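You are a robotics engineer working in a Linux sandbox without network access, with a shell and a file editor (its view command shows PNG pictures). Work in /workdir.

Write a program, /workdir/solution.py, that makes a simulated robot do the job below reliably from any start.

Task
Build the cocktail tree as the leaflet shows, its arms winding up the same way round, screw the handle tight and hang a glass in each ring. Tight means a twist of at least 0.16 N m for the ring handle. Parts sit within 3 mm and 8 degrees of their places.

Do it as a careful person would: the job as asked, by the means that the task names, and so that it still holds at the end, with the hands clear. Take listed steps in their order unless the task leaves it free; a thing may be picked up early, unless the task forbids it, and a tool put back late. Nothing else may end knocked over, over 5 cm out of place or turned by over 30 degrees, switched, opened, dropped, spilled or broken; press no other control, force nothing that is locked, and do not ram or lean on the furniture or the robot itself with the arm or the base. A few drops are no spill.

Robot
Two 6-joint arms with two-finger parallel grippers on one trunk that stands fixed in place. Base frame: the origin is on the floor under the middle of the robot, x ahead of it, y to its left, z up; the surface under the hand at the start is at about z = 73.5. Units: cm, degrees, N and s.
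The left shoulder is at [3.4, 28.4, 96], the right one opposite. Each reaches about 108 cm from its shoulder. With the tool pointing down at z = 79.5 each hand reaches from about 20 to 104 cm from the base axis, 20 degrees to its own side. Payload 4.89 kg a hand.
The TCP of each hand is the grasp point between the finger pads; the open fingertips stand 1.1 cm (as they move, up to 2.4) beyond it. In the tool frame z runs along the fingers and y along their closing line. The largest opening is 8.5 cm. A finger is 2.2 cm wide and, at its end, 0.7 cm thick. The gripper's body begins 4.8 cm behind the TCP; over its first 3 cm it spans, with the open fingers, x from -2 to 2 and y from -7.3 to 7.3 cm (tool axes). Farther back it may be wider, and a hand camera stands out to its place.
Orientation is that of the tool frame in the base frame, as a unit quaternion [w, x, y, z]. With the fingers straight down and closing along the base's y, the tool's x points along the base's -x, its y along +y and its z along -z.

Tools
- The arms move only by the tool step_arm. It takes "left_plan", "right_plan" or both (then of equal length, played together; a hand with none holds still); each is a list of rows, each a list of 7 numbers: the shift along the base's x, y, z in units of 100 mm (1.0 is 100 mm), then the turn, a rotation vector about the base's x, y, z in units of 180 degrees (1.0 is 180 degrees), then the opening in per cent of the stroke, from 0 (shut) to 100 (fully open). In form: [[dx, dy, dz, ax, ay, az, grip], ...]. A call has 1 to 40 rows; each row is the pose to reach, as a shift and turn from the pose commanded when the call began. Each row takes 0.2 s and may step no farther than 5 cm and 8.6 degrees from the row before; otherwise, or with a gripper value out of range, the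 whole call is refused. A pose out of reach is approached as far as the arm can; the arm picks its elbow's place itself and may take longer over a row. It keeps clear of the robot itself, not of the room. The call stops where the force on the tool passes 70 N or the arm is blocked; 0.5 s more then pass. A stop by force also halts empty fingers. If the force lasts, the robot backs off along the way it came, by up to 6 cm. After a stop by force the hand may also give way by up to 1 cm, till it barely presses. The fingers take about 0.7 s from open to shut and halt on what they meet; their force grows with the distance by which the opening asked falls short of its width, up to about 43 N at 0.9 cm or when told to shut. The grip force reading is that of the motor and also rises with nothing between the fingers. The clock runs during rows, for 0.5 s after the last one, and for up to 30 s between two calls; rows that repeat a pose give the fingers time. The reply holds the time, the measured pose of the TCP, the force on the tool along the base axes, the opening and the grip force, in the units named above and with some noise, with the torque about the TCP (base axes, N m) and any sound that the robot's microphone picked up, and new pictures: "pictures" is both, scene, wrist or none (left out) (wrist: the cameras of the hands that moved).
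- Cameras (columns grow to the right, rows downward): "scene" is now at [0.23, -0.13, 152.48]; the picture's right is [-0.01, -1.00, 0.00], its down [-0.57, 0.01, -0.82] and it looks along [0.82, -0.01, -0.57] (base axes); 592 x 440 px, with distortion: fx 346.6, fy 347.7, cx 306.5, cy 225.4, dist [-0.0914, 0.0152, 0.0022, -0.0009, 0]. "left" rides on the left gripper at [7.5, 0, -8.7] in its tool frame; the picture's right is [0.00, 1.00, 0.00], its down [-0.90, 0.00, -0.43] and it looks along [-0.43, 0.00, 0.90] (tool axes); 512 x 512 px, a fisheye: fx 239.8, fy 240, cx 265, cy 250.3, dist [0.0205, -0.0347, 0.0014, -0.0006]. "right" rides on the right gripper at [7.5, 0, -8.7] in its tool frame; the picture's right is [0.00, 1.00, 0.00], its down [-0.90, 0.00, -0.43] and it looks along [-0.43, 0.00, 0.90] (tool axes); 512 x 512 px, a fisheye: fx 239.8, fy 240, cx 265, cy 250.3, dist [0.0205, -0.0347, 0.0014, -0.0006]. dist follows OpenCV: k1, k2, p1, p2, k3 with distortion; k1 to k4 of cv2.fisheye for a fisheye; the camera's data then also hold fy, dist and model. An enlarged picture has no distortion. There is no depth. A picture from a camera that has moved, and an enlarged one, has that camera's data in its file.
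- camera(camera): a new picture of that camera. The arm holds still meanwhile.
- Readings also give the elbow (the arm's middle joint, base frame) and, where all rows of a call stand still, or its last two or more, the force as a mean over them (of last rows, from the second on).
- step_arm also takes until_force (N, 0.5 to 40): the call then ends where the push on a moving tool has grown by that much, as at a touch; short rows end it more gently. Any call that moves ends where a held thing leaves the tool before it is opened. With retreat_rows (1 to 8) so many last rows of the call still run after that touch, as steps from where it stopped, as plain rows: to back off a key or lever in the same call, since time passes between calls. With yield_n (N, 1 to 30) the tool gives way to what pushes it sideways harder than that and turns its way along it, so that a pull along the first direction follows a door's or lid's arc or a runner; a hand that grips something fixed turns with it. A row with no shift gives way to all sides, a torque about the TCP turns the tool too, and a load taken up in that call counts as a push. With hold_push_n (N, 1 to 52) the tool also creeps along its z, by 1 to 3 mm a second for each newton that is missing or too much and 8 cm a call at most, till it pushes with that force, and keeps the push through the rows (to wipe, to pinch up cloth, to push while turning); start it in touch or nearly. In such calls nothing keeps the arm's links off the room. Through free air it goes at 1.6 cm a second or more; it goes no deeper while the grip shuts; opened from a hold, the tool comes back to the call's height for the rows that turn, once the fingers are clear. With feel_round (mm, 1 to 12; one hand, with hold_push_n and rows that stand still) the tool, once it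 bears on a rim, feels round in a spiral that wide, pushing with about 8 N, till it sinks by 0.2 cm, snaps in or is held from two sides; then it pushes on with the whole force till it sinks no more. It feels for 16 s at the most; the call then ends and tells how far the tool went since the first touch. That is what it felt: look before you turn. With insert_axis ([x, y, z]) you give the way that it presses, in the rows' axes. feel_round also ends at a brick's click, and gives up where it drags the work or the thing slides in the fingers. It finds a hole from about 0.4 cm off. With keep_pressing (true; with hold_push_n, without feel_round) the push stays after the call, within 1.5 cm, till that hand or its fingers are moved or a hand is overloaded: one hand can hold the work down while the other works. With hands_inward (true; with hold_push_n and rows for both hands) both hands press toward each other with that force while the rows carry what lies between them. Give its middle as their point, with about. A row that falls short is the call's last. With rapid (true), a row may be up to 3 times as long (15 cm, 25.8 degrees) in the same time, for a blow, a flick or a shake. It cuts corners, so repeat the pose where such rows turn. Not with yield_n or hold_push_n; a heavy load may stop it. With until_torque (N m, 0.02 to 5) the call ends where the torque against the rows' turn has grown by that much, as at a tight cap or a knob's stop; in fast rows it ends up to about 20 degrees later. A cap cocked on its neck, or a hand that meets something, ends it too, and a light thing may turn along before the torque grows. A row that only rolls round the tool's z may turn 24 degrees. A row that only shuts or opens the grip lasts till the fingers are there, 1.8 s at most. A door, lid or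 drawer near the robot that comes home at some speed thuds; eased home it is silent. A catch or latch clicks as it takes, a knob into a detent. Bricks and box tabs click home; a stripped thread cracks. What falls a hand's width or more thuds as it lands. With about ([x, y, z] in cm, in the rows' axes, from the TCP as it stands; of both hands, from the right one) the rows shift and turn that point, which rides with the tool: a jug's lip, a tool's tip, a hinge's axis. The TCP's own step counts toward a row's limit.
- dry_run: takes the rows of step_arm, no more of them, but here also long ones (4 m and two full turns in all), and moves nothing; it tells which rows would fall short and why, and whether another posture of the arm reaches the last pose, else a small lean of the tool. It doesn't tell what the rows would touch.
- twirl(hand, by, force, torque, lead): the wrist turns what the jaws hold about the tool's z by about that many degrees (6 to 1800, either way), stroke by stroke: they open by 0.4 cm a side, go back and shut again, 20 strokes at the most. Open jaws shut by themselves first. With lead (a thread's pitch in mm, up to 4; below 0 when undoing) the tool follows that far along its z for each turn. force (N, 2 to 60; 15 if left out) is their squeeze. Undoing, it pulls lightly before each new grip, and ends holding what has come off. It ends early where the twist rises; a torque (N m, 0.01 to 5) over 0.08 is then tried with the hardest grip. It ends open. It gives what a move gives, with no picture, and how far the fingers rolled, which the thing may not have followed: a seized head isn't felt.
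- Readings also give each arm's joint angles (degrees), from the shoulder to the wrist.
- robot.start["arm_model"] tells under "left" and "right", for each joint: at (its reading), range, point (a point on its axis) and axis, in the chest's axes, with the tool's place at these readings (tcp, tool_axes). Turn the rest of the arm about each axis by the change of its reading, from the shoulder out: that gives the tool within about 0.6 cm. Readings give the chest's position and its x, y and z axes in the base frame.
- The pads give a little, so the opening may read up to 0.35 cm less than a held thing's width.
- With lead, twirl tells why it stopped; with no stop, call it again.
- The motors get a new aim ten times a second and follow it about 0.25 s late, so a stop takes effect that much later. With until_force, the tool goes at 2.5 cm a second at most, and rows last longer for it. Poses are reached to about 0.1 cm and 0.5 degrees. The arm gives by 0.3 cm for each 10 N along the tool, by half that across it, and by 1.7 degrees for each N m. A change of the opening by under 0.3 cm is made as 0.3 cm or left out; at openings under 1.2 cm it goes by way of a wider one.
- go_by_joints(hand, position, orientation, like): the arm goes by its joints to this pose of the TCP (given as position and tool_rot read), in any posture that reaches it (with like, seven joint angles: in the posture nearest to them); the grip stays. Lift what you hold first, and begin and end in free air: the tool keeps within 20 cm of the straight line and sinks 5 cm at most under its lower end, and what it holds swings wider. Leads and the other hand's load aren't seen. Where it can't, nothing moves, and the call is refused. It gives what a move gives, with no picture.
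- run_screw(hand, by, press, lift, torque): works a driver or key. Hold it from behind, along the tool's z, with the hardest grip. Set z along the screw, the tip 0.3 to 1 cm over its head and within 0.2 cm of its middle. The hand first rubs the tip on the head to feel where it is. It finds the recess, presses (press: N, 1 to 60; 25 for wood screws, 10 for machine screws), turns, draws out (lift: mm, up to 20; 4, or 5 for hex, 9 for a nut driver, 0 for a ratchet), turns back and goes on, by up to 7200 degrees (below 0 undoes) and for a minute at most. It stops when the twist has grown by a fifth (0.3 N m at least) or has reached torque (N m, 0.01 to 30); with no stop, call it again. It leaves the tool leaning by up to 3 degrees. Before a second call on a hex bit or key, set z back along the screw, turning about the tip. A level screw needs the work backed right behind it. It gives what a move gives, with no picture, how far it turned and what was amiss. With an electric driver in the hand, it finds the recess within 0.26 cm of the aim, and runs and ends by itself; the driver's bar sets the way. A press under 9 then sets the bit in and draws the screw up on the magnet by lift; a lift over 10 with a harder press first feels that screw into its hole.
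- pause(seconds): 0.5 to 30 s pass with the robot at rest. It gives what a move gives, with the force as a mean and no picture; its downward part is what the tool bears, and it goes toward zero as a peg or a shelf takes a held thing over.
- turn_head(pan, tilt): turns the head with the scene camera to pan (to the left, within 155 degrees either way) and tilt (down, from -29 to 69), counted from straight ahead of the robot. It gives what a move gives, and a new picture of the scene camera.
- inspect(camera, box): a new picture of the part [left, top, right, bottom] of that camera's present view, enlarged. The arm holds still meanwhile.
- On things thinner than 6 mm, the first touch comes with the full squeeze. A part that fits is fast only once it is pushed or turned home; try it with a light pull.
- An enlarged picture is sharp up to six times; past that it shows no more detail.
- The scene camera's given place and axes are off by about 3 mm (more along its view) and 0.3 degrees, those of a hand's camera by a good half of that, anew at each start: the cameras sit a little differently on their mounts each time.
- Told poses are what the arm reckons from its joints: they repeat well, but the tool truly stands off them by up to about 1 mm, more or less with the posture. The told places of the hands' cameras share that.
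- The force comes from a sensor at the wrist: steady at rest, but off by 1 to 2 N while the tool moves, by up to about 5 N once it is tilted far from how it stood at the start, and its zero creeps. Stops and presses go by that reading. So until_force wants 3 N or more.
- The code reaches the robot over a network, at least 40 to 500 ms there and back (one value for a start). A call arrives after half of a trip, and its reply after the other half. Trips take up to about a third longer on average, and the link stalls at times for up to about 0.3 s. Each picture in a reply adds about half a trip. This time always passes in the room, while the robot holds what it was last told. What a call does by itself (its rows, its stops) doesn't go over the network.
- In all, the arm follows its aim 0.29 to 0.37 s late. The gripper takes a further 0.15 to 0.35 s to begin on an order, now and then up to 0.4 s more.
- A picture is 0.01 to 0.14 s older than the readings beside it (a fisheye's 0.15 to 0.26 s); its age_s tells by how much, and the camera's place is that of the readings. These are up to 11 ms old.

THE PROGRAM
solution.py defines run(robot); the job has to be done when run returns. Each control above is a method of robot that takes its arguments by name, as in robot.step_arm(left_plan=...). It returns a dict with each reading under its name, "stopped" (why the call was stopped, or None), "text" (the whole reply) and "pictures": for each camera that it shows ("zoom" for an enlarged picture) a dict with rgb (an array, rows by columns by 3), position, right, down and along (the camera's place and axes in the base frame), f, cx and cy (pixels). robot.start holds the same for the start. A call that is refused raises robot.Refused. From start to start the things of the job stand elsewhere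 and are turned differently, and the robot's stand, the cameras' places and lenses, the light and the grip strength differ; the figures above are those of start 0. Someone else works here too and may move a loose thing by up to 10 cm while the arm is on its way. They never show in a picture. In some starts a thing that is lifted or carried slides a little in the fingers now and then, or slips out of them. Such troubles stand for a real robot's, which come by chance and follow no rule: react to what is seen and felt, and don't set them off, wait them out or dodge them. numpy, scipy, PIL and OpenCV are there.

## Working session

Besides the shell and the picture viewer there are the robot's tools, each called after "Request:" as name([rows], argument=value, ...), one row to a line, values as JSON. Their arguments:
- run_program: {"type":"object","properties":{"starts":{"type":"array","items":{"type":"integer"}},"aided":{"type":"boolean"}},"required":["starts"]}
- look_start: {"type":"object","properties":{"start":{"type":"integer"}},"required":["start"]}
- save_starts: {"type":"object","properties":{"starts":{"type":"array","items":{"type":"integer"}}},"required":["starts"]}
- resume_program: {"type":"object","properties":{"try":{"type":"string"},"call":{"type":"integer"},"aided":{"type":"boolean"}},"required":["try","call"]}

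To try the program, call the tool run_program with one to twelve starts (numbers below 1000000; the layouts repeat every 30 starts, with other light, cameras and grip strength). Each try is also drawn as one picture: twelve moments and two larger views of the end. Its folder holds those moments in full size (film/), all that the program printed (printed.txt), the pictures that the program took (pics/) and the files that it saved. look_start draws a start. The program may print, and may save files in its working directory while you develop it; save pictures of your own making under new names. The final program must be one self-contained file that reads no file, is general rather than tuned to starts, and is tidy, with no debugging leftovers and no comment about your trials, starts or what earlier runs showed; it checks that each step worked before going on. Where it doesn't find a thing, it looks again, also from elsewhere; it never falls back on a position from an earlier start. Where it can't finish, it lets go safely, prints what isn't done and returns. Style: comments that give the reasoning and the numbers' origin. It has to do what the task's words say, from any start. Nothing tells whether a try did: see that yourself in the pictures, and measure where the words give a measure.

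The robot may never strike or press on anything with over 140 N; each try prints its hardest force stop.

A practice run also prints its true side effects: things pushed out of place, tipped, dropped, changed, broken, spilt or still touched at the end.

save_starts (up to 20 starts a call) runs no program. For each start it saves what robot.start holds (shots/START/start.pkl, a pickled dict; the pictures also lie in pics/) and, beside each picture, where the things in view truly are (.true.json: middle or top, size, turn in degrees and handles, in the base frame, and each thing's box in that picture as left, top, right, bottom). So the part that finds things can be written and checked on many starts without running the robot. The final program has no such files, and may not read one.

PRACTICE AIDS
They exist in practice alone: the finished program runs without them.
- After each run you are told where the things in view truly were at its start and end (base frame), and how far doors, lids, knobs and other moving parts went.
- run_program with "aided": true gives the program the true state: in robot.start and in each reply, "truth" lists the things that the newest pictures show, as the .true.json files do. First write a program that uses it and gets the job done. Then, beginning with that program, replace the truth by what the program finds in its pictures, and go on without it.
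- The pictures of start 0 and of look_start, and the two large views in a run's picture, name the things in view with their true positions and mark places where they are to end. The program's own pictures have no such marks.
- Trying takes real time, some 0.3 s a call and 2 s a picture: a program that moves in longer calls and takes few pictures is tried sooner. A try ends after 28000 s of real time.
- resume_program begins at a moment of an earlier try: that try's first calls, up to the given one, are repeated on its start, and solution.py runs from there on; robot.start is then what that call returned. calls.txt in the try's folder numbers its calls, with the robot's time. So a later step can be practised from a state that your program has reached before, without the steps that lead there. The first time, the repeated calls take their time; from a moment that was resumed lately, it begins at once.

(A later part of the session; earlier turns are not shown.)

```bash
cd /workdir && sed -n 255,395p src/4_job.py
```

```text
            return np.minimum.reduce([gap, 2 * spare.min(0) - 1, (ROLL_LIMIT - 4 - np.abs(roll).max(0)) / 3]), roll[0]

        def carries(thing):
            kind, righting = thing.kind, thing.kind is not goal.kind
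            room, goal_room = self.room(thing, tree=kind is not BASE), self.room(thing, tree=not on_post)
            for hand, lean in itertools.product(hands or self.hands, leans):
                take, take_roll = gaps(hand, thing, lean, room, kind.bite + HOVER)
                if kind is HANDLE or isinstance(kind, Fallen):
                    take[YAWS % 180 != 0] = -9             # with its ring or its length between the fingers
                if righting:
                    take[YAWS != 180 * (lean > 0)] = -9    # from the side of its top
                if kind is BASE:
                    take[YAWS % 36 != 18] = -9             # with one pad on a side of the post
                if take.max() < LEAST_GAP:
                    continue
                give, give_roll = gaps(hand, goal, -lean if righting else lean, goal_room, lift, on_post)
                both = np.minimum(np.minimum(take[:, None], give), 3.0)
                if kind is BASE or goal.kind.period == 360:
                    both[YAWS[:, None] != YAWS] = -9       # these must arrive at the goal's yaw
                # Of equally roomy ways, the plainest: little lean, little turning, the nearer hand.
                merit = (both - 0.002 * np.abs(take_roll[:, None] - give_roll) - 0.01 * abs(lean)
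                         - 0.01 * level_distance(thing.place, hand.shoulder) - 9 * (both < LEAST_GAP))
                i, j = np.unravel_index(merit.argmax(), merit.shape)
                if both[i, j] >= LEAST_GAP:
                    yield Carry(merit[i, j], both[i, j], hand, thing, goal, lean, thing.yaw + YAWS[i], goal.yaw + YAWS[j])

        best = [max(carries(thing), key=lambda carry: carry.merit, default=None) for thing in things]
        # Given room enough, the farthest thing goes first: the growing tree will be in its way.
        return max(filter(None, best), default=None,
                   key=lambda carry: min(carry.gap, 1.4) + 0.005 * level_distance(carry.thing.place, 0))

    def confirm(self, hand, thing):
        """The thing under the hand, measured closely. If it is not as thought, note what is there."""
        kind, fallen = thing.kind, isinstance(thing.kind, Fallen)
        # A fallen thing may lie across the mat's edge.
        seen, _ = hand.measure(thing, 1.2, rise=0.6 * fallen, tilt=4.0 * fallen)
        agrees = seen.score > 0.5
        if agrees and kind is ARM:
            # Its hole looks the same after a fifth of a turn; a wider picture shows which way it points.
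            pointing = search(hand.look(seen.place, ARM_LENGTH + 3, [hand]), seen, 0.1, 0.2, np.arange(0, 360, 72))
            agrees, seen = abs(wrap(pointing.yaw - seen.yaw)) < 1, Thing(ARM, seen.place, pointing.rot, seen.score)
        if agrees:
            return seen
        if kind.standing.hold:
            seen = find_upset(hand.look(thing.middle, kind.size + 3, [hand]), thing)
        self.loose.remove(thing)
        if seen.score > 0.5:
            self.loose.append(seen)
        else:
            self.doubted.append(thing)
        raise Setback(f'the {kind.name} is not as it was')

    def take(self, carry):
        """Take a loose thing and lift it clear."""
        hand, thing, kind = carry.hand, carry.thing, carry.thing.kind
        hover = (kind.bite + HOVER) * RISE
        hand.opening = kind.width + JAW_GAP
        hand.travel(grip_poses(thing, carry.take_yaw, carry.lean) + hover, self.room())
        seen = self.confirm(hand, thing)
        pose = grip_poses(seen, carry.take_yaw + wrap(seen.yaw - thing.yaw), carry.lean)
        self.grip(hand, seen, pose)
        self.loose.remove(thing)
        hand.go(pose + hover, pace=SLOW)
        if not hand.grips:
            raise Setback(f'the {kind.name} did not come along')

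    def grip(self, hand, thing, pose):
        kind = thing.kind
        hand.go(pose + (kind.bite + 0.5) * RISE)
        if hand.move(pose, pace=SLOW, until_force=TOUCH):
            # A touch at the very end is the mat; any higher, a finger has met something.
            short = hand.place[2] - pose[2]
            hand.go(hand.pose + RISE * (0.25 if short < 0.25 else kind.bite + HOVER))
            if short >= 0.25:
                raise Setback(f'a finger met something beside the {kind.name}')
        # Glass gets about 30 N rather than the full 43.
        hand.set_opening(kind.width - 0.9 if kind.standing is GLASS else 0)
        hand.load, hand.source = thing.seen_from(hand.place, hand.rot), (thing, pose[3])
        hand.load.place[1] = 0    # the jaws centre it
        if not hand.grips:
            self.release(hand)
            raise Setback(f'the fingers missed the {kind.name}')

    def release(self, hand):
        """Open and draw back along the fingers, till their tips are clear."""
        kind, hand.load = hand.load.kind, None
        hand.set_opening(kind.width + JAW_GAP)
        hand.go(hand.pose + 0.5 * RISE + np.r_[-(kind.bite + 4) * hand.rot[:, 2], 0, 0])

    def lower(self, hand, goal, yaw=None, force=TOUCH):
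        """Lower the load until it rests on something; returns how far over the goal that is."""
        height = np.inf
        while True:
            hand.move(hand.pose_for(goal, yaw) - 0.5 * RISE, pace=SLOW, until_force=force)
            before, height = height, hand.held.place[2] - goal.place[2]
            # A brush on the way also stops the hand, but only once.
            if height < 0.3 or before - height < 0.15 or not hand.grips:
                return height

    def seats(self, hand, goal, yaw, force, slack):
        """Whether the load goes down to within `slack` of the goal. If not, it is lifted again."""
        over, start = hand.pose, hand.held.place[2]
        height = self.lower(hand, goal, yaw, force)
        if not hand.grips:
            # What slips out once it is well in drops home by itself.
            if start - hand.held.place[2] > 2:
                return True
            raise Setback(f'the {goal.kind.name} is lost on the way down')
        if abs(height) > slack:
            hand.go(over)
        return abs(height) <= slack

    def put_down(self, hand, spot, yaw):
        """Set the load on the mat."""
        hand.travel(hand.pose_for(spot, yaw) + (spot.kind.bite + HOVER) * RISE, self.room())
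        self.lower(hand, spot, yaw)
        self.loose.append(Thing(spot.kind, spot.place, spin(hand.held.yaw)))
        self.release(hand)

    def free_spots(self, kind, thing):
        """Roomy spots on the mat for a kind; first those nearest to the thing."""
        room, places = self.room(thing), tiles(self.on_mat, self.mat, 4)
        for place in places[level_distance(places, thing.place).argsort()]:
            for turn in np.arange(0, kind.period or 1, 60):
                skin = Thing(kind, place, spin(turn)).skin
                on_mat = ((skin[:, :2] > self.on_mat[0]) & (skin[:, :2] < self.on_mat[1])).all()
                if on_mat and room.nearest.query(skin)[0].min() > 3.5:
                    yield Thing(kind, place, spin(turn))

    def relay(self, thing, suits):
        """Move a thing to a free spot that `suits` accepts. Tells whether there is one."""
        kind = thing.kind
        lift, leans = kind.bite + HOVER, GLASS_LEANS if kind is GLASS else TABLE_LEANS
        if not self.plan([thing], thing, lift, leans):
            return False
        for spot in self.free_spots(kind, thing):
            carry = suits(spot) and self.plan([thing], spot, lift, leans)
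            if carry:
                self.take(carry)
                self.put_down(carry.hand, spot, None if kind.period == 360 else carry.give_yaw)
                return True
```

```bash
cd /workdir && cat src/1_shapes.py
```

```text
"""Build the cocktail tree, screw its handle tight and hang the five glasses.

The leaflet's order, from the marble base up its five-sided post: the long sleeve, an arm
pointing at the builder, four times a short spacer and an arm a fifth of a turn further
counter-clockwise (seen from above), the top collar, the ring handle, a glass in each ring.

Things are found by fitting the outlines of their known shapes to the pictures: roughly with
the head camera, then closely with the camera of the hand that takes them.
Units: cm, degrees and N, in the robot's base frame.
"""
import itertools
from collections import Counter, namedtuple

import cv2
import numpy as np
from scipy.ndimage import map_coordinates
from scipy.spatial import cKDTree
from scipy.spatial.transform import Rotation

UP = np.array([0.0, 0.0, 1.0])


class Setback(Exception):
    """A step went wrong in a way that a fresh look and another attempt may mend."""


def unit(v):
    return v / np.maximum(np.linalg.norm(v, axis=-1, keepdims=True), 1e-9)


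def heading(angle):
    """Level unit vector(s) at this angle from the base's x."""
    a = np.radians(angle)
    return np.stack([np.cos(a), np.sin(a), np.zeros_like(a)], -1)


def bearing(v):
    return np.degrees(np.arctan2(v[1], v[0]))


def wrap(angle, period=360.0):
    return (angle + period / 2) % period - period / 2


def spin(angle):
    """Matrix of a turn about the vertical."""
    return Rotation.from_rotvec(UP * np.radians(angle)).as_matrix()


def level_distance(a, b):
    return np.linalg.norm((np.asarray(a) - b)[..., :2], axis=-1)


# ---------------------------------------------------------------------------------------------
# Shapes. A solid tells its edges as seen from an eye (points with tangents, `gap` apart), which
# points lie inside it (to hide edges), and points on its skin (to keep the hands clear of it).

SKIN_DEPTH = 0.025    # points this close under a surface count as outside: no edge hides itself


def line(a, b, gap):
    count = max(2, int(np.linalg.norm(b - a) / gap))
    share = (np.arange(count)[:, None] + 0.5) / count
    return a + (b - a) * share, np.tile(unit(b - a), (count, 1))


def pentagon(radius, z):
    """Corners (the first one twice) of a pentagon with a flat side towards +x."""
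    return radius * heading(36.0 + 72 * np.arange(6)) + UP * z


def loop(radius, z, five_sided, gap):
    if five_sided:
        return [line(a, b, gap) for a, b in itertools.pairwise(pentagon(radius, z))]
    angles = np.linspace(0, 360, max(8, int(2 * np.pi * radius / gap)), endpoint=False)
    return [(radius * heading(angles) + UP * z, heading(angles + 90))]


class Column:
    """Upright round or five-sided solid. Profile and bore list (radius, z) from the bottom up."""

    def __init__(self, profile, bore=(), five_sided=False, five_sided_bore=False, x=0.0):
        self.profile, self.bore = np.array(profile, float), np.array(bore, float)
        self.five_sided, self.five_sided_bore = five_sided, five_sided_bore
        self.centre = np.array([x, 0.0, 0.0])

    def edges(self, eye, gap):
        eye = eye - self.centre
        found = [e for r, z in self.profile for e in loop(r, z, self.five_sided, gap)]
        found += [e for r, z in self.bore for e in loop(r, z, self.five_sided_bore, gap)]
        for (r0, z0), (r1, z1) in itertools.pairwise(self.profile):
            if self.five_sided:
                sides = 36.0 + 72 * np.arange(5)
            else:
                # A cone's outline runs where the sight lines touch its section at eye level.
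                cosine = (r0 + (r1 - r0) * (eye[2] - z0) / (z1 - z0)) / (np.hypot(*eye[:2]) + 1e-6)
                half = np.degrees(np.arccos(np.clip(cosine, -1, 1)))
                sides = bearing(eye) + np.array([half, -half]) if abs(cosine) < 0.97 else []
            found += [line(r0 * heading(a) + UP * z0, r1 * heading(a) + UP * z1, gap) for a in sides]
        return [(points + self.centre, tangents) for points, tangents in found]

    def contains(self, points):
        points = points - self.centre
        z = points[..., 2]

        def radius(five_sided):
            if five_sided:
                return (points @ heading(72.0 * np.arange(5)).T).max(-1) / np.cos(np.radians(36))
            return np.hypot(points[..., 0], points[..., 1])

        outer = np.interp(z, self.profile[:, 1], self.profile[:, 0], left=0, right=0)
        inside = radius(self.five_sided) < outer - SKIN_DEPTH
        if len(self.bore):
            inner = np.interp(z, self.bore[:, 1], self.bore[:, 0])
            inside &= radius(self.five_sided_bore) > inner + SKIN_DEPTH
        return inside

    def skin(self):
        low, high = self.profile[[0, -1], 1]
        levels = np.linspace(low, high, 2 + int(high - low))
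        radii = np.interp(levels, self.profile[:, 1], self.profile[:, 0])
        return np.vstack([loop(r, z, False, 1.1)[0][0] for r, z in zip(radii, levels)]) + self.centre


class Bar:
    """Level bar along x, resting on z = 0."""

    def __init__(self, start, end, half_width, height):
        self.low, self.high = np.array([start, -half_width, 0]), np.array([end, half_width, height])

    def edges(self, eye, gap):
        return [line(np.array([self.low[0], y, z]), np.array([self.high[0], y, z]), gap)
                for y in (self.low[1], self.high[1]) for z in (0, self.high[2])]

    def contains(self, points):
        return ((points > self.low + SKIN_DEPTH) & (points < self.high - SKIN_DEPTH)).all(-1)

    def skin(self):
        return np.vstack([points for points, _ in self.edges(None, 1.0)])


class Hoop:
    """Ring of round wire, standing in the x-z plane."""

    def __init__(self, radius, wire, z):
        self.radius, self.wire, self.centre = radius, wire, UP * z

    def core(self, gap):
        points, tangents = loop(self.radius, 0, False, gap)[0]
        return points[:, [0, 2, 1]] + self.centre, tangents[:, [0, 2, 1]]

    def edges(self, eye, gap):
        points, tangents = self.core(gap)
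        sights = unit(points - eye)
        across = unit(np.cross(tangents, sights)) * self.wire
        found = [(points + across, tangents), (points - across, tangents)]
        # Seen edgewise, the ring ends in two round caps, where the wire runs along the sight line.
        along = (tangents * sights).sum(1)
        for end in (along.argmin(), along.argmax()):
            plane = np.array([unit(across[end]), np.cross(sights[end], unit(across[end]))])
            rim, rim_tangents = loop(self.wire, 0, False, gap)[0]
            found.append((points[end] + rim[:, :2] @ plane, rim_tangents[:, :2] @ plane))
        return found

    def contains(self, points):
        x, y, z = np.moveaxis(points - self.centre, -1, 0)
        return np.hypot(np.hypot(x, z) - self.radius, y) < self.wire - 2 * SKIN_DEPTH

    def skin(self):
        points, _ = self.core(1.0)
        return self.centre + (points - self.centre) * (1 + self.wire / self.radius)


class Fitted:
    """One solid of a part, in the frame of the whole that the part belongs to."""

    def __init__(self, solid, part):
        self.solid, self.part = solid, part

    def edges(self, eye, gap):
        return [(self.part.world(points), tangents @ self.part.rot.T)
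                for points, tangents in self.solid.edges(self.part.local(eye), gap)]

    def contains(self, points):
        return self.solid.contains(self.part.local(points))

    def skin(self):
        return self.part.world(self.solid.skin())


class Kind:
    """A kind of part; its origin is the middle of its underside.

    period: the turn after which it looks the same (0: round). width: across the grip.
    bite: how far below its top the fingertips reach. detail: the piece that close-ups show.
    hold: for parts that can topple, where on its axis it is then taken and its least width there.
    """

    def __init__(self, name, solids, colour=None, period=0, width=0.0, bite=0.0, detail=None, hold=None):
        self.name, self.solids, self.colour, self.period = name, solids, colour, period
        self.width, self.least_width, self.bite, self.hold = width, width, bite, hold
        self.detail, self.standing = detail or self, self
        self.skin = np.vstack([solid.skin() for solid in solids])
        low, high = self.skin.min(0), self.skin.max(0)
        self.height, self.middle = high[2], (low + high) / 2
        self.size = np.linalg.norm(self.skin - self.middle, axis=1).max()
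        if isinstance(solids[0], Column):
            self.radius, (rim, top) = solids[0].profile[:, 0].max(), solids[0].profile[-1]
            self.face = 0.8 * rim * heading(np.arange(0, 360, 30.0)) + UP * top    # shows its colour


class Fallen(Kind):
    """A part that leans or lies with its top towards +x, rolled about its own axis.

    The origin is on the mat, under where it is taken. `inside` is the part proper in this frame.
    """

    def __init__(self, standing, tilt, roll=90.0):
        rot, (hold, least_width) = Rotation.from_euler('zy', [roll, tilt], degrees=True).as_matrix(), standing.hold
        outline, _ = Thing(standing, np.zeros(3), rot).outline(np.array([1000.0, 0, 0]), 0.2)
        width = 2 * np.abs(outline[:, 1]).max()
        # The fingertips reach 1 cm past the hold, or as near to the mat as they can.
        held = Kind(standing.name, standing.solids, width=width, bite=standing.height - hold + 1)
        self.inside = Thing(held, [-hold * rot[0, 2], 0, -outline[:, 2].min()], rot)
        super().__init__(f'fallen {standing.name}', [Fitted(solid, self.inside) for solid in standing.solids],
                         standing.colour, period=360, width=width)
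        self.bite = self.height - max(self.inside.world(UP * hold)[2] - 1, 0.15)
        self.standing, self.radius, self.face = standing, standing.radius, self.inside.world(0.6 * standing.face)
        self.least_width = held.least_width = least_width


def in_sight(points, eye, bodies):
    """Which points none of the bodies hides from the eye."""
    seen = np.ones(len(points), bool)
    for body in bodies:
        seen[seen] = ~body.hides(points[seen], eye)
    return seen


class Thing:
    """A part of some kind, at a place and turned by a rotation matrix."""

    def __init__(self, kind, place, rot=np.eye(3), score=0.0):
        self.kind, self.place, self.rot, self.score = kind, np.array(place, float), rot, score

    @property
    def yaw(self):
        return bearing(self.rot[:, 0])

    @property
    def tilt(self):
        return np.degrees(np.arccos(min(1.0, self.rot[2, 2])))

    @property
    def middle(self):
        return self.world(self.kind.middle)

    @property
    def skin(self):
        return self.world(self.kind.skin)

    def world(self, points):
        return points @ self.rot.T + self.place

    def local(self, points):
        return (points - self.place) @ self.rot

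    def shifted(self, shift):
        return Thing(self.kind, self.place + shift, self.rot, self.score)

    def carried(self, place, rot):
        """This thing, given in some frame, when that frame stands at place and rot."""
        return Thing(self.kind, rot @ self.place + place, rot @ self.rot, self.score)

    def seen_from(self, place, rot):
        """This thing in the frame that stands at place and rot."""
        return self.carried(-place @ rot, rot.T)

    def hides(self, points, eye):
        """Which points the eye cannot see for this thing."""
        sight = unit(eye - points)
        along = ((self.middle - points) * sight).sum(1)
        miss = np.linalg.norm(points + sight * along[:, None] - self.middle, axis=1)
        near = (miss < self.kind.size + 0.5) & (along > -self.kind.size)
        hidden = np.zeros(len(points), bool)
        if near.any():
            # Fine steps next to the point, where its own body is, then even ones across the thing.
            across = along[near, None] + np.arange(-self.kind.size, self.kind.size, 0.25)
            close = np.tile([0.08, 0.16, 0.28], (near.sum(), 1))
            steps = np.hstack([close, np.maximum(across, 0.08)])
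            probes = self.local(points[near, None] + sight[near, None] * steps[..., None])
            hidden[near] = np.any([solid.contains(probes).any(1) for solid in self.kind.solids], 0)
        return hidden

    def outline(self, eye, gap, others=()):
        """Points and tangents of the edges that the eye sees, with others in the way."""
        edges = [e for solid in self.kind.solids for e in solid.edges(self.local(eye), gap)]
        points = self.world(np.vstack([e[0] for e in edges]))
        tangents = np.vstack([e[1] for e in edges]) @ self.rot.T
        # An edge that runs along the sight line has no direction in the picture.
        seen = np.linalg.norm(np.cross(tangents, unit(points - eye)), axis=1) > 0.25
        seen[seen] = in_sight(points[seen], eye, [self, *others])
        return points[seen], tangents[seen]


# The kit's measures, read from enlarged pictures of the hand cameras.
BASE_HEIGHT = 2.65
POST_TOP = 23.7       # above the mat; the threaded stud begins here
STUD_TOP = 25.9
POST_RADIUS = 0.855   # to its corners; the arms' holes are 0.03 wider, the spacers' 0.05
ARM_LENGTH = 8.5      # from the hub's axis to the middle of the ring
RING_HEIGHT = 0.5
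GLASS_DROP = 7.05     # a glass's cone meets the ring's bore this far above its foot

STUD = Column([(0.385, POST_TOP), (0.385, STUD_TOP - 0.1), (0.29, STUD_TOP)])
ARM_HUB = Column([(1.6, 0), (1.6, 2)], [(0.885, 0), (0.885, 2)], five_sided_bore=True)
ARM_RING = Column([(2.55, 0), (2.55, RING_HEIGHT)], [(2.1, 0), (2.1, RING_HEIGHT)], x=ARM_LENGTH)

POST_END = Kind('post', [Column([(POST_RADIUS, POST_TOP - 0.5), (0.48, POST_TOP)], five_sided=True), STUD],
                period=72)
HUB = Kind('hub', [ARM_HUB, Bar(1.6, 2.6, 0.36, RING_HEIGHT)], period=360)

BASE = Kind('base', [Column([(7, 0.45), (7, 2.25), (6.6, BASE_HEIGHT)]),
                     Column([(0.8, BASE_HEIGHT), (0.8, POST_TOP - 0.4)]), STUD],
            'white', width=1.55, bite=5.2, detail=POST_END)
SLEEVE = Kind('long sleeve', [Column([(1.6, 0), (1.6, 7.5)], [(0.9, 7.38), (1.02, 7.5)])],
              'dark', width=3.2, bite=2.4, hold=(6.2, 3.2))
SPACER = Kind('short spacer', [Column([(1.6, 0), (1.6, 1)], [(0.9, 0.12), (1.02, 1)])],
              'dark', width=3.2, bite=0.86)
# The fingertips stay 0.2 above the spoke, so the hub can be taken from any side.
ARM = Kind('ring arm', [ARM_HUB, Bar(1.6, 6.0, 0.36, RING_HEIGHT), ARM_RING],
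           'brass', period=360, width=3.2, bite=1.3, detail=HUB)
COLLAR = Kind('top collar', [Column([(1.8, 0), (1.8, 0.8)], [(0.44, 0.08), (0.47, 0.8)])],
              'white', width=3.6, bite=0.66)
# Taken by its round hub, which centres it; the ring stands edgewise between the fingers.
HANDLE = Kind('ring handle', [Column([(1.28, 0), (1.28, 1.48), (0.88, 2.17)]), Hoop(2.07, 0.39, 3.95)],
              'brass', period=180, width=2.6, bite=5.85, hold=(3.95, 0.78))
FOOT = Kind('foot', [Column([(1.92, 0.1), (0.55, 0.55)]), Column([(0.37, 0.55), (0.37, 3.5)])])
GLASS = Kind('glass', [Column([(0.4, 3.5), (2.7, 8.3), (2.7, 10)], [(0, 3.8), (2.5, 10)]), *FOOT.solids],
             width=5.4, bite=2.1, hold=(9.1, 5.4))
RING = Kind('ring', [Column(ARM_RING.profile, ARM_RING.bore)])

# A toppled glass rests on its foot's rim and its bowl, the handle on its hub and its ring.
FALLEN = [Fallen(SLEEVE, 90), Fallen(GLASS, 84.6), Fallen(HANDLE, 101)]

STACK = [SLEEVE, ARM] + [SPACER, ARM] * 4 + [COLLAR]
KIT = STACK + [HANDLE] + [GLASS] * 5
```

```bash
cd /workdir && cat src/2_vision.py; cat mkdev.sh; cat build.sh; cat show.sh; ls; ls runs
```

```text
# ---------------------------------------------------------------------------------------------
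# Vision

DIRECTIONS = 12       # edge directions told apart when searching
# An outline scores about 0.6 where it lies on its thing and 0.1 on bare mat. What is hidden or off
# the picture counts in between, so that it neither proves nor disproves anything.
UNSEEN = 0.3


class Picture:
    """An enlarged (so undistorted) picture and its edges. `others` are known to be in view."""

    def __init__(self, shot, mount_error=np.zeros(3), others=()):
        self.rgb, self.others = shot['rgb'], list(others)
        self.eye = np.asarray(shot['position']) + mount_error
        self.axes = np.array([shot['right'], shot['down'], shot['along']])
        self.focal, self.centre = shot['f'], np.array([shot['cx'], shot['cy']])
        self.limit = np.array(self.rgb.shape[1::-1]) - 1
        self.smooth = cv2.GaussianBlur(self.rgb.astype(np.float32), (0, 0), 1.0)
        # Logarithms make edges independent of exposure and colour cast; the 40 calms dark grain.
        tone = np.log(self.smooth + 40)
        gx, gy = (cv2.Sobel(tone, cv2.CV_32F, *order) / 8 for order in ((1, 0), (0, 1)))
        self.tensor = (gx * gx - gy * gy).sum(2), 2 * (gx * gy).sum(2)
        # The calmest quarter of the picture shows the grain; an edge has to stand out from it.
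        self.faint = max(0.010, 3.0 * np.percentile(np.hypot(*self.tensor), 25) ** 0.5)
        self.maps = {}

    def project(self, points):
        local = (points - self.eye) @ self.axes.T
        return local[..., :2] / np.maximum(local[..., 2:], 0.1) * self.focal + self.centre

    def scale(self, point):
        """Pixels per cm at a point."""
        return self.focal / ((point - self.eye) @ self.axes[2])

    def shows(self, pixels, border=0):
        return ((pixels >= border) & (pixels <= self.limit - border)).all(-1)

    def off_centre(self, point):
        return np.linalg.norm(self.project(point) - self.limit / 2)

    def normals(self, points, tangents):
        along = unit(self.project(points + 0.01 * tangents) - self.project(points))
        return np.stack([-along[:, 1], along[:, 0]], 1)

    def strength(self, angle, pixels=None):
        """Contrast across an edge whose normal has this angle, less the contrast along it."""
        a, b = self.tensor if pixels is None else (
            map_coordinates(t, [pixels[..., 1], pixels[..., 0]], order=1) for t in self.tensor)
        return np.sqrt(np.maximum(a * np.cos(2 * angle) + b * np.sin(2 * angle), 0))

    def edge_maps(self, slack):
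        """For each direction, how sure (0 to 1) an edge is within `slack` pixels."""
        if slack not in self.maps:
            disc = cv2.getStructuringElement(cv2.MORPH_ELLIPSE, (2 * slack + 1,) * 2)
            maps = []
            for k in range(DIRECTIONS):
                strength = self.strength(np.pi * k / DIRECTIONS).astype(np.float32)
                sure = strength ** 2 / (strength ** 2 + (1.5 * self.faint) ** 2)
                # Where edges crowd (print, wood grain), one more of them proves little.
                sure = np.maximum(sure - 0.6 * cv2.blur(sure, (8 * slack + 13,) * 2), 0)
                maps.append(cv2.GaussianBlur(cv2.dilate(sure, disc), (0, 0), 0.5 * slack))
            self.maps[slack] = np.array(maps)
        return self.maps[slack]

    def colour_mask(self, colour):
        """Pixels of a part's colour, judged against the grey mat."""
        if colour not in self.maps:
            tone = np.log(self.smooth + 5)
            cast = np.abs(tone - tone[..., 1:2]).max(2)
            grey = (cast < 0.25) & (self.smooth[..., 1] > 60) & (self.smooth[..., 1] < 215)
            mat = np.median(tone[grey], 0) if grey.any() else np.median(tone)
            red, green, blue = np.moveaxis(tone - mat, 2, 0)
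            self.maps.update(dark=green < -0.35,
                             white=(green > 0.15) & (blue - green > -0.2),
                             brass=(blue - green < -0.3) & (red - green < 0.6 * (green - blue)))
        return self.maps[colour]

    def sample(self, image, points, *layer):
        """The image's values at the points."""
        pixels = self.project(points)
        column, row = np.moveaxis(np.clip(np.rint(pixels), 0, self.limit).astype(int), -1, 0)
        return np.where(self.shows(pixels), image[(*layer, row, column)], UNSEEN)


def match(picture, thing, shifts, slack, count=120, others=None):
    """How well the thing's outline lies on edges (0 to 1) at each shift, within slack (cm)."""
    points, tangents = thing.outline(picture.eye, np.clip(thing.kind.size / 12, 0.15, 0.6))
    some = np.linspace(0, len(points) - 1, min(count, len(points))).astype(int)
    points, normals = points[some], picture.normals(points[some], tangents[some])
    seen = in_sight(points, picture.eye, picture.others if others is None else others)
    direction = np.rint(np.arctan2(normals[:, 1], normals[:, 0]) / np.pi * DIRECTIONS).astype(int) % DIRECTIONS
    maps = picture.edge_maps(max(1, round(slack * picture.scale(thing.middle))))
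    return np.concatenate([np.where(seen, picture.sample(maps, points + batch[:, None], direction), UNSEEN).mean(1)
                           for batch in np.array_split(shifts, 1 + len(shifts) // 4000)])


def grid(half_x, half_y, step):
    """Level shifts that fill a rectangle about the origin."""
    x, y = (step * np.arange(-int(half / step), int(half / step) + 1) for half in (half_x, half_y))
    return np.stack(np.meshgrid(x, y, [0.0]), -1).reshape(-1, 3)


def search(picture, thing, reach, step, turns=(0,), rises=(0,)):
    """The best match for a thing within `reach` of where it is thought to be."""
    shifts = np.vstack([grid(reach, reach, step) + UP * rise for rise in rises])
    best = Thing(thing.kind, thing.place, thing.rot, -1.0)
    for turn in turns:
        turned = Thing(thing.kind, thing.place, spin(turn) @ thing.rot)
        scores = match(picture, turned, shifts, 0.5 * step)
        if scores.max() > best.score:
            best = Thing(thing.kind, thing.place + shifts[scores.argmax()], turned.rot, scores.max())
    return best


def edge_offsets(picture, points, normals, reach):
    """Pixels from each point to the best edge along its normal, and whether there is one."""
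    steps = np.arange(-np.ceil(reach) - 1, np.ceil(reach) + 1.1, 0.5)
    probes = picture.project(points)[:, None] + steps[:, None] * normals[:, None]
    strength = picture.strength(np.arctan2(normals[:, 1:], normals[:, :1]), probes)
    before, here, after = strength[:, :-2], strength[:, 1:-1], strength[:, 2:]
    # Any clear ridge counts nearly as much as the strongest, so the nearest tends to win.
    merit = ((here >= before) & (here > after) & (here > picture.faint)) * (
        here / (here + 3 * picture.faint) * np.exp(-0.5 * (steps[1:-1] / reach) ** 2))
    index = np.arange(len(points)), merit.argmax(1)
    bend = np.minimum(before[index] - 2 * here[index] + after[index], -1e-9)
    between = np.clip(0.5 * (before[index] - after[index]) / bend, -0.5, 0.5)
    return steps[1:-1][index[1]] + 0.5 * between, merit[index] > 0


def refine(pictures, thing, slack, rise=0.0, tilt=0.0):
    """Pull the outline onto the edges, starting within `slack` of them.

    rise (cm) and tilt (degrees) tell how far the thing may differ in height and from its present
    axis. The result's score is the share of the outline that lies on an edge.
    """
    start, kind = thing, thing.kind
    # Expected spread of shift and turn; the edges' own is taken as 0.1 cm, as their errors go together.
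    spread = np.maximum([1, 1, rise, *np.radians([tilt, tilt, 10 if kind.period else 0])], 1e-5)
    for reach in slack * np.array([1, 1, 0.7, 0.5, 0.35, 0.25, 0.15, 0.15]):
        rows, offsets, weights, close = [], [], [], []
        for picture in pictures:
            scale = picture.scale(thing.middle)
            points, tangents = thing.outline(picture.eye, max(0.06, 6 / scale), picture.others)
            shown = picture.shows(picture.project(points), 4)
            points, normals = points[shown], picture.normals(points[shown], tangents[shown])
            pixels = max(reach * scale, 2.5)
            offset, found = edge_offsets(picture, points, normals, pixels)
            moved = picture.project(points[:, None] + 0.01 * np.eye(3)) - picture.project(points)[:, None]
            slope = (moved * normals[:, None]).sum(2) / (0.01 * scale)
            rows.append(np.hstack([slope, np.cross(points - thing.middle, slope)]))
            offsets.append(offset / scale)
            weights.append(found / (1 + (2 * offset / pixels) ** 2) ** 2)
            close.append(found & (np.abs(offset) < max(1.5, 0.02 * scale)))
        rows, offsets, weights, close = map(np.concatenate, (rows, offsets, weights, close))
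        if len(rows) < 20:
            return Thing(kind, start.place, start.rot, 0.0)
        gone = np.r_[thing.middle - start.middle, Rotation.from_matrix(thing.rot @ start.rot.T).as_rotvec()]
        weighted = rows.T * weights / 0.1 ** 2
        step = np.linalg.solve(weighted @ rows + np.diag(spread ** -2), weighted @ offsets - gone / spread ** 2)
        rot = Rotation.from_rotvec(step[3:]).as_matrix() @ thing.rot
        thing = Thing(kind, thing.middle + step[:3] - rot @ kind.middle, rot, close.mean())
    return thing


def locate(picture, thing, reach, turn=0.0, rise=0.0, tilt=0.0):
    """Search a close picture for the thing, within reach and rise (cm) and turn (degrees)."""
    step = max(0.05, reach / 12)
    turn_step = np.degrees(1.5 * step / thing.kind.size) if thing.kind.period else 0.0
    turns = np.linspace(-turn, turn, 1 + 2 * int(np.ceil(turn / turn_step))) if turn_step else (0,)
    found = search(picture, thing, reach, step, turns, 0.3 * np.arange(-int(rise / 0.3), int(rise / 0.3) + 1))
    if step > 0.1:
        found = search(picture, found, step, step / 3, {-0.4 * turn_step, 0, 0.4 * turn_step})
    return refine([picture], found, 0.12, rise, tilt)


def crowded(thing, others):
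    """Whether the thing would stand where another one is."""
    return any(level_distance(thing.place, other.place) < 0.8 * (thing.kind.radius + other.kind.radius)
               for other in others)


def find_upset(picture, thing):
    """Search a close picture for a thing that may rest near its place in any way."""
    standing, tries = thing.kind.standing, []
    for tilt, roll in itertools.product(range(0, 109, 12), range(0, standing.period or 1, 30)):
        kind = Fallen(standing, tilt, roll)
        turns = np.linspace(0, 360, 1 + int(24 * np.sin(np.radians(tilt))), endpoint=False)
        tries.append(search(picture, Thing(kind, [*thing.middle[:2], thing.place[2]]),
                            2.5 + level_distance(kind.middle, 0), 0.4, turns))
    fits = [refine([picture], refine([picture], seen, 0.3, 0.3, 8), 0.12, 0.3, 8)
            for seen in sorted(tries, key=lambda seen: -seen.score)[:6]]
    seen = max(fits, key=lambda seen: seen.score)
    part = seen.kind.inside.carried(seen.place, seen.rot)
    if part.tilt < 5:
        return Thing(standing, [*part.place[:2], thing.place[2]], spin(part.yaw), seen.score)
    roll, tilt, direction = Rotation.from_matrix(part.rot).as_euler('zyz', degrees=True)
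    kind = Fallen(standing, tilt, roll)
    return Thing(kind, part.place - spin(direction) @ kind.inside.place, spin(direction), seen.score)


def coloured(picture, thing, shifts):
    """The share of the thing's face that has its colour, at each shift."""
    return picture.sample(picture.colour_mask(thing.kind.colour), thing.world(thing.kind.face) + shifts[:, None]).mean(1)


def settle(picture, thing, reach):
    """Fit a thing that is within `reach` and a few degrees in a wide picture, and score it."""
    kind, here = thing.kind, np.zeros((1, 3))
    thing = search(picture, thing, reach, 0.15, np.arange(-6, 7, 2) if kind.period else (0,))
    thing = refine([picture], thing, 0.2)
    thing.score = match(picture, thing, here, 0.08, 200)[0]
    if kind.colour:
        thing.score *= min(1.0, coloured(picture, thing, here)[0] / 0.7)
    return thing


def candidates(picture, kind, area, height, most):
    """The likeliest things of a kind in an area of the table."""
    turns = np.arange(0, kind.period or 1, 8.0)
    # What stands is first sought by its round hub alone; what lies has to be tried at every turn.
    shape, probes, step = (kind, turns, 0.5) if isinstance(kind, Fallen) else (
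        Kind('hub', kind.solids[:1]) if kind.period else kind, [0], 0.25)
    places = np.r_[area.mean(0), height] + grid(*(area[1] - area[0]) / 2, step)
    places = places[picture.shows(picture.project(places + kind.middle[2] * UP))]
    if kind.colour:
        # Colour rules out nearly all places before the outline is tried.
        shares = [coloured(picture, Thing(kind, np.zeros(3), spin(turn)), places) for turn in probes]
        places = places[np.max(shares, 0) > 0.55]
    if not len(places):
        return []
    middle, found = places.mean(0), []
    scores = np.max([match(picture, Thing(shape, middle, spin(turn)), places - middle, 0.5 * step, 60, others=())
                     for turn in probes], 0)
    while len(found) < most and len(places) and scores.max() > UNSEEN:
        thing = Thing(kind, places[scores.argmax()])
        rest = level_distance(places, thing.place) > 1.6 * kind.radius
        places, scores = places[rest], scores[rest]
        centre = thing.place[None] + kind.middle[2] * UP
        if not crowded(thing, picture.others) and in_sight(centre, picture.eye, picture.others)[0]:
            found.append(settle(picture, search(picture, thing, 0.5, 0.25, turns), 0.3))
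    return found


def take_stock(pictures, wanted, area, height, least):
    """The best matches, of at least this score, for the wanted kinds and counts, upright or fallen."""
    found = []
    # Large and plain things first, as what is found hides what lies behind it.
    for kind in (BASE, SLEEVE, ARM, HANDLE, COLLAR, SPACER, GLASS, *FALLEN):
        best, count = [], wanted[kind.standing] - sum(thing.kind.standing is kind.standing for thing in found)
        offered = [thing for picture in pictures if count for thing in candidates(picture, kind, area, height, count + 2)]
        for thing in sorted(offered, key=lambda thing: -thing.score):
            if len(best) < count and thing.score > least and not crowded(thing, best):
                best.append(thing)
        for picture in pictures:
            picture.others += best
        found += best
    return found
#!/bin/bash
# usage: ./mkdev.sh [stop_step|0] [checkpoint.pkl] [extra dev file]
cd /workdir
echo "_STOP = ${1:-0}" > tmp/opts.py
if [ -n "$2" ] && [ "$2" != "-" ]; then echo "_RESUME = '$(base64 -w0 $2)'" >> tmp/opts.py; fi
./build.sh tmp/opts.py dev_hook.py $3
#!/bin/bash
# usage: ./build.sh [dev files...]
cd /workdir
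python3 - "$@" <<'PY'
import sys,glob
parts=[open(f).read().strip('\n') for f in sorted(glob.glob('src/[0-9]_*.py'))+sys.argv[1:]]
open('solution.py','w').write('\n\n\n'.join(parts)+'\n')
PY
python3 -c "import ast;ast.parse(open('/workdir/solution.py').read())"
#!/bin/bash
# usage: ./show.sh RUN [pattern] [width] -- compact log
grep -E "${2:-STEP|SOUND|setback|Error|stopped|not |slipped|END|mount}" runs/$1/printed.txt | sed -e 's/truth-err *$//' -e "s/{'until_force': /{uf/" -e 's/  */ /g' -e 's/on the row.s line.*//' -e 's/stopped in row/stop/' -e 's/ ([a-z]* hand):/ /' | cut -c1-${3:-170}
build.sh
dev_hook.py
devlib.py
kin.py
lib_dev.py
measure.py
measure2.py
measure3.py
mkdev.sh
mont.py
pics
runs
shots
show.sh
solution.py
src
start0
t_close.py
t_dbg.py
t_kin.py
t_plan.py
t_survey.py
tmp
002_start1
004_start0
005_start1
005_start2
005_start3
005_start4
005_start5
005_start6
005_start7
005_start8
006_start0
007_start0
008_start3
009_start23
009_start5
009_start9
010_start0
011_start0
012_start0
013_start0
014_start0
015_start0
016_start0
017_start0
018_start0
019_start0
020_start0
021_start0
022_start0
023_start31
023_start32
023_start33
023_start34
024_start31
025_start35
025_start36
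026_start31
026_start34
027_start31
028_start37
028_start38
028_start39
028_start40
028_start41
028_start42
028_start43
028_start44
```

```bash
cd /workdir && cat dev_hook.py; cat tmp/x2.py; ls runs/028_start39 | grep -v ov_ | head -50; sed -n '/STEP start_handle/,$p' runs/028_start39/printed.txt | cut -c1-230 | head -70
```

```text
# ======== DEV HOOK ========
import time as _time, pickle as _pickle, base64 as _b64, traceback as _tb, sys as _sys
np.set_printoptions(precision=2, suppress=True, linewidth=220)
_D = dict(calls=0, truth=[], n=0, t0=_time.time(), clock=0, job=None)
_KINDS = {k.name: k for k in (BASE, POST_END, SLEEVE, SPACER, ARM, COLLAR, HANDLE, GLASS, RING)}
class _Proxy:
    def __init__(s, r): s._r = r; s.start = r.start; s.Refused = r.Refused
    def __getattr__(s, name):
        f = getattr(s._r, name)
        def g(**kw):
            r = f(**kw); _D['calls'] += 1; _D['clock'] = r.get('clock', _D['clock'])
            if r.get('truth'): _D['truth'] = r['truth']
            snd = [l[:120] for l in r.get('text', '').split('\n') if any(w in l.lower() for w in ('sound', 'heard', 'thud', 'crack', 'click', 'microphone'))]
            if snd: print('      SOUND', snd)
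            if name not in ('step_arm', 'inspect', 'turn_head', 'pause'): print('   ', name, {k: v for k, v in kw.items()}, '->', r['text'][:400].replace('\n', ' | '))
            return r
        return g
_play = Hand.play
def _play2(self, poses, **o):
    r = _play(self, poses, **o)
    err = self.place - poses[-1][:3]
    print('  c%d %s %s n%d %s e%s F%s T%s w%.2f/%.0f %s' % (_D['calls'], self.side[0], poses[-1], len(poses), o or '', err, self.reading('wrist_force'), self.reading('wrist_torque'), self.reading('width'), self.reading('grasp_force'), (r or '').replace('the force on the tool changed by as much as was asked','FORCE').replace('the commanded pose now lies','')[:100]))
    return r
Hand.play = _play2
_roll = Hand.roll
def _roll2(self, angle, step, **o):
    r = _roll(self, angle, step, **o)
    print('  c%d SCREW %d -> %s F%s T%s %s' % (_D['calls'], angle, self.pose, self.reading('wrist_force'), self.reading('wrist_torque'), (r or '')[:70]))
    return r
Hand.roll = _roll2
def _truth_err(t):
    name = {'glass': 'cordial glass'}.get(t.kind.name, t.kind.name); best = ''
    c = []
    for x in _D['truth']:
        if isinstance(x, dict) and x.get('name') == name and 'centre' in x: c.append(t.middle - np.array(x['centre']))
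    return min(c, key=np.linalg.norm) if c else ''
def _overlay(pic, things, tag):
    im = np.ascontiguousarray(pic.rgb[..., ::-1]).copy()
    for t in things:
        pts, _ = t.outline(pic.eye, max(0.05, 6 / pic.scale(t.middle)), [o for o in pic.others if o is not t])
        for u in pic.project(pts): cv2.circle(im, (int(u[0] * 8), int(u[1] * 8)), 6, (0, 0, 255), -1, cv2.LINE_AA, 3)
    cv2.putText(im, tag, (5, 18), 0, 0.55, (255, 255, 0), 2, cv2.LINE_AA)
    cv2.imwrite('ov_%03d.jpg' % _D['calls'], im, [1, 88])
_locate = locate
def locate(picture, thing, *a, **k):
    t = _locate(picture, thing, *a, **k)
    print('  c%d SEE %s %s yaw %.1f tilt %.1f score %.2f moved %s %.1f truth-err %s' % (_D['calls'], t.kind.name, t.place, t.yaw, t.tilt, t.score, t.place - thing.place, wrap(t.yaw - thing.yaw), _truth_err(t)))
    _overlay(picture, [t], 'c%d %s %.2f' % (_D['calls'], t.kind.name, t.score))
    return t
_find_tree = Job.find_tree
def _find_tree2(self, reach):
    t0 = _time.time(); global refine; r0 = refine
    def r(pics, t, *a):
        s = r0(pics, t, *a); print('  c%d SEE tree %s yaw %.1f score %.2f was %s %.1f %.1fs' % (_D['calls'], s.place, s.yaw, s.score, self.base.place, self.base.yaw, _time.time() - t0)); _overlay(pics[0], [s], 'c%d tree' % _D['calls']); return s
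    refine = r
    try: _find_tree(self, reach)
    finally: refine = r0
Job.find_tree = _find_tree2
_check = Job.check_load
def _check2(self, hand):
    a = hand.load; _check(self, hand); b = hand.load
    print('      LOAD %s shift %s turn %s held %s err %s' % (b.kind.name, b.place - a.place, np.degrees(Rotation.from_matrix(b.rot @ a.rot.T).as_rotvec()), hand.held.place, _truth_err(hand.held)))
Job.check_load = _check2
_survey = Job.survey
def _survey2(self):
    t0 = _time.time(); old = list(self.loose); _survey(self)
    same = [t for t in self.loose if any(o.kind is t.kind and level_distance(o.place, t.place) < 1 for o in old)]
    print('  c%d STOCK %.1fs kept %d (min %.2f) new:' % (_D['calls'], _time.time() - t0, len(same), min([t.score for t in same] + [1])), ' '.join('%s%s(%.1f,%.1f,%.0f|%.2f)' % ('F' * isinstance(t.kind, Fallen), t.kind.name.split()[-1][:3], *t.place[:2], t.yaw, t.score) for t in self.loose if t not in same))
Job.survey = _survey2
_upset = find_upset
def find_upset(picture, thing):
    t = _upset(picture, thing)
    print('  c%d UPSET %s %s dir %.0f tilt %.1f w %.2f score %.2f' % (_D['calls'], t.kind.name, t.place, t.yaw, getattr(t.kind, 'inside', t).tilt, t.kind.width, t.score))
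    _overlay(picture, [t], 'c%d upset %.2f' % (_D['calls'], t.score))
    return t
_take = Job.take
def _take2(self, c):
    print('      TAKE %s %s %s -> %s %s lean %.0f yaw %.0f->%.0f gap %.1f' % (c.hand.side, c.thing.kind.name, c.thing.place, c.goal.kind.name, c.goal.place, c.lean, c.take_yaw, c.give_yaw, c.gap))
    _take(self, c)
Job.take = _take2
def _enc(o):
    if isinstance(o, Thing) and isinstance(o.kind, Fallen):
        r = Rotation.from_matrix(o.kind.inside.rot).as_euler('zyz', degrees=True)
        return ('T', (o.kind.standing.name, r[1], r[0]), o.place.tolist(), o.rot.tolist())
    if isinstance(o, Thing): return ('T', o.kind.name, o.place.tolist(), o.rot.tolist())
    if isinstance(o, Hand): return ('H', o.side)
    if isinstance(o, list): return [_enc(x) for x in o]
    if isinstance(o, dict) and 'rgb' in o: return {**o, 'rgb': o['rgb'].shape}
    return o
def _dec(o, job):
    if isinstance(o, tuple) and isinstance(o[0], str) and o[0] == 'T': return Thing(_KINDS[o[1]] if isinstance(o[1], str) else Fallen(_KINDS[o[1][0]], *o[1][1:]), o[2], np.array(o[3]))
    if isinstance(o, tuple) and isinstance(o[0], str) and o[0] == 'H': return job.hands[o[1] == 'right']
    if isinstance(o, list): return [_dec(x, job) for x in o]
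    if isinstance(o, dict) and 'rgb' in o: return {**o, 'rgb': np.zeros(o['rgb'], np.uint8)}
    return o
_HF = ('load', 'opening', 'aim', 'pose', 'lens', 'camera_place', 'camera_axes', 'mount_error')
def _checkpoint(job):
    st = dict(job={k: _enc(v) for k, v in vars(job).items() if k not in ('robot', 'hands')}, hands=[{k: _enc(getattr(h, k)) for k in _HF} for h in job.hands], calls=_D['calls'], n=_D['n'])
    open('ck_%03d.pkl' % _D['calls'], 'wb').write(_pickle.dumps(st))
_attempt = Job.attempt
_RESUME = globals().get('_RESUME')
def _attempt2(self, step, *a):
    _D['n'] += 1
    if _RESUME and _D['n'] <= _D['skip']: return True
    print('STEP %d %s %s  [call %d, clock %.0f, real %.0f]' % (_D['n'], step.__name__, ' '.join(getattr(getattr(x, 'kind', None), 'name', getattr(x, 'side', '')) for x in a), _D['calls'], _D['clock'], _time.time() - _D['t0']))
    r = _attempt(self, step, *a)
    if step.__name__ == 'calibrate': print('  mount', a[0].mount_error, 'mat %.2f' % self.mat, 'head', self.head_error)
    if r: _checkpoint(self)
    if _D['n'] == globals().get('_STOP'): raise SystemExit
    return r
Job.attempt = _attempt2
_init = Job.__init__
def _init2(self, robot):
    if _RESUME:
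        st = _pickle.loads(_b64.b64decode(_RESUME))
        robot.start = dict(robot.start); robot.start['pictures'] = {s: _dec(h['lens'], None) for s, h in zip(('left', 'right'), st['hands'])}
    _init(self, robot); _D['job'] = self
    if _RESUME:
        for k, v in st['job'].items(): setattr(self, k, _dec(v, self))
        self.area = np.array(self.area)
        if self.on_mat is None: self.on_mat = np.array([[67.5, -32.7], [95.5, 50.5]])
        for h, d in zip(self.hands, st['hands']):
            for k, v in d.items(): setattr(h, k, _dec(v, self))
        _D['calls'], _D['skip'] = st['calls'], st['n']
Job.__init__ = _init2
_run = run
def run(robot):
    try: _run(_Proxy(robot))
    except SystemExit: pass
    except Exception: _tb.print_exc(file=_sys.stdout)
    print('END calls %d clock %.0f real %.0f' % (_D['calls'], _D['clock'], _time.time() - _D['t0']))
def _no_tighten(self):
    self.screwing_hand.take_measured_pose(); self.clear_hands()
_no_tighten.__name__ = 'skip_tighten'
Job.tighten_handle = _no_tighten
calls.txt
ck_007.pkl
ck_022.pkl
ck_035.pkl
ck_046.pkl
ck_064.pkl
ck_085.pkl
ck_103.pkl
ck_122.pkl
ck_139.pkl
ck_160.pkl
ck_178.pkl
ck_197.pkl
ck_214.pkl
ck_232.pkl
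ck_249.pkl
ck_485.pkl
film
film.png
pics
printed.txt
solution.py
```

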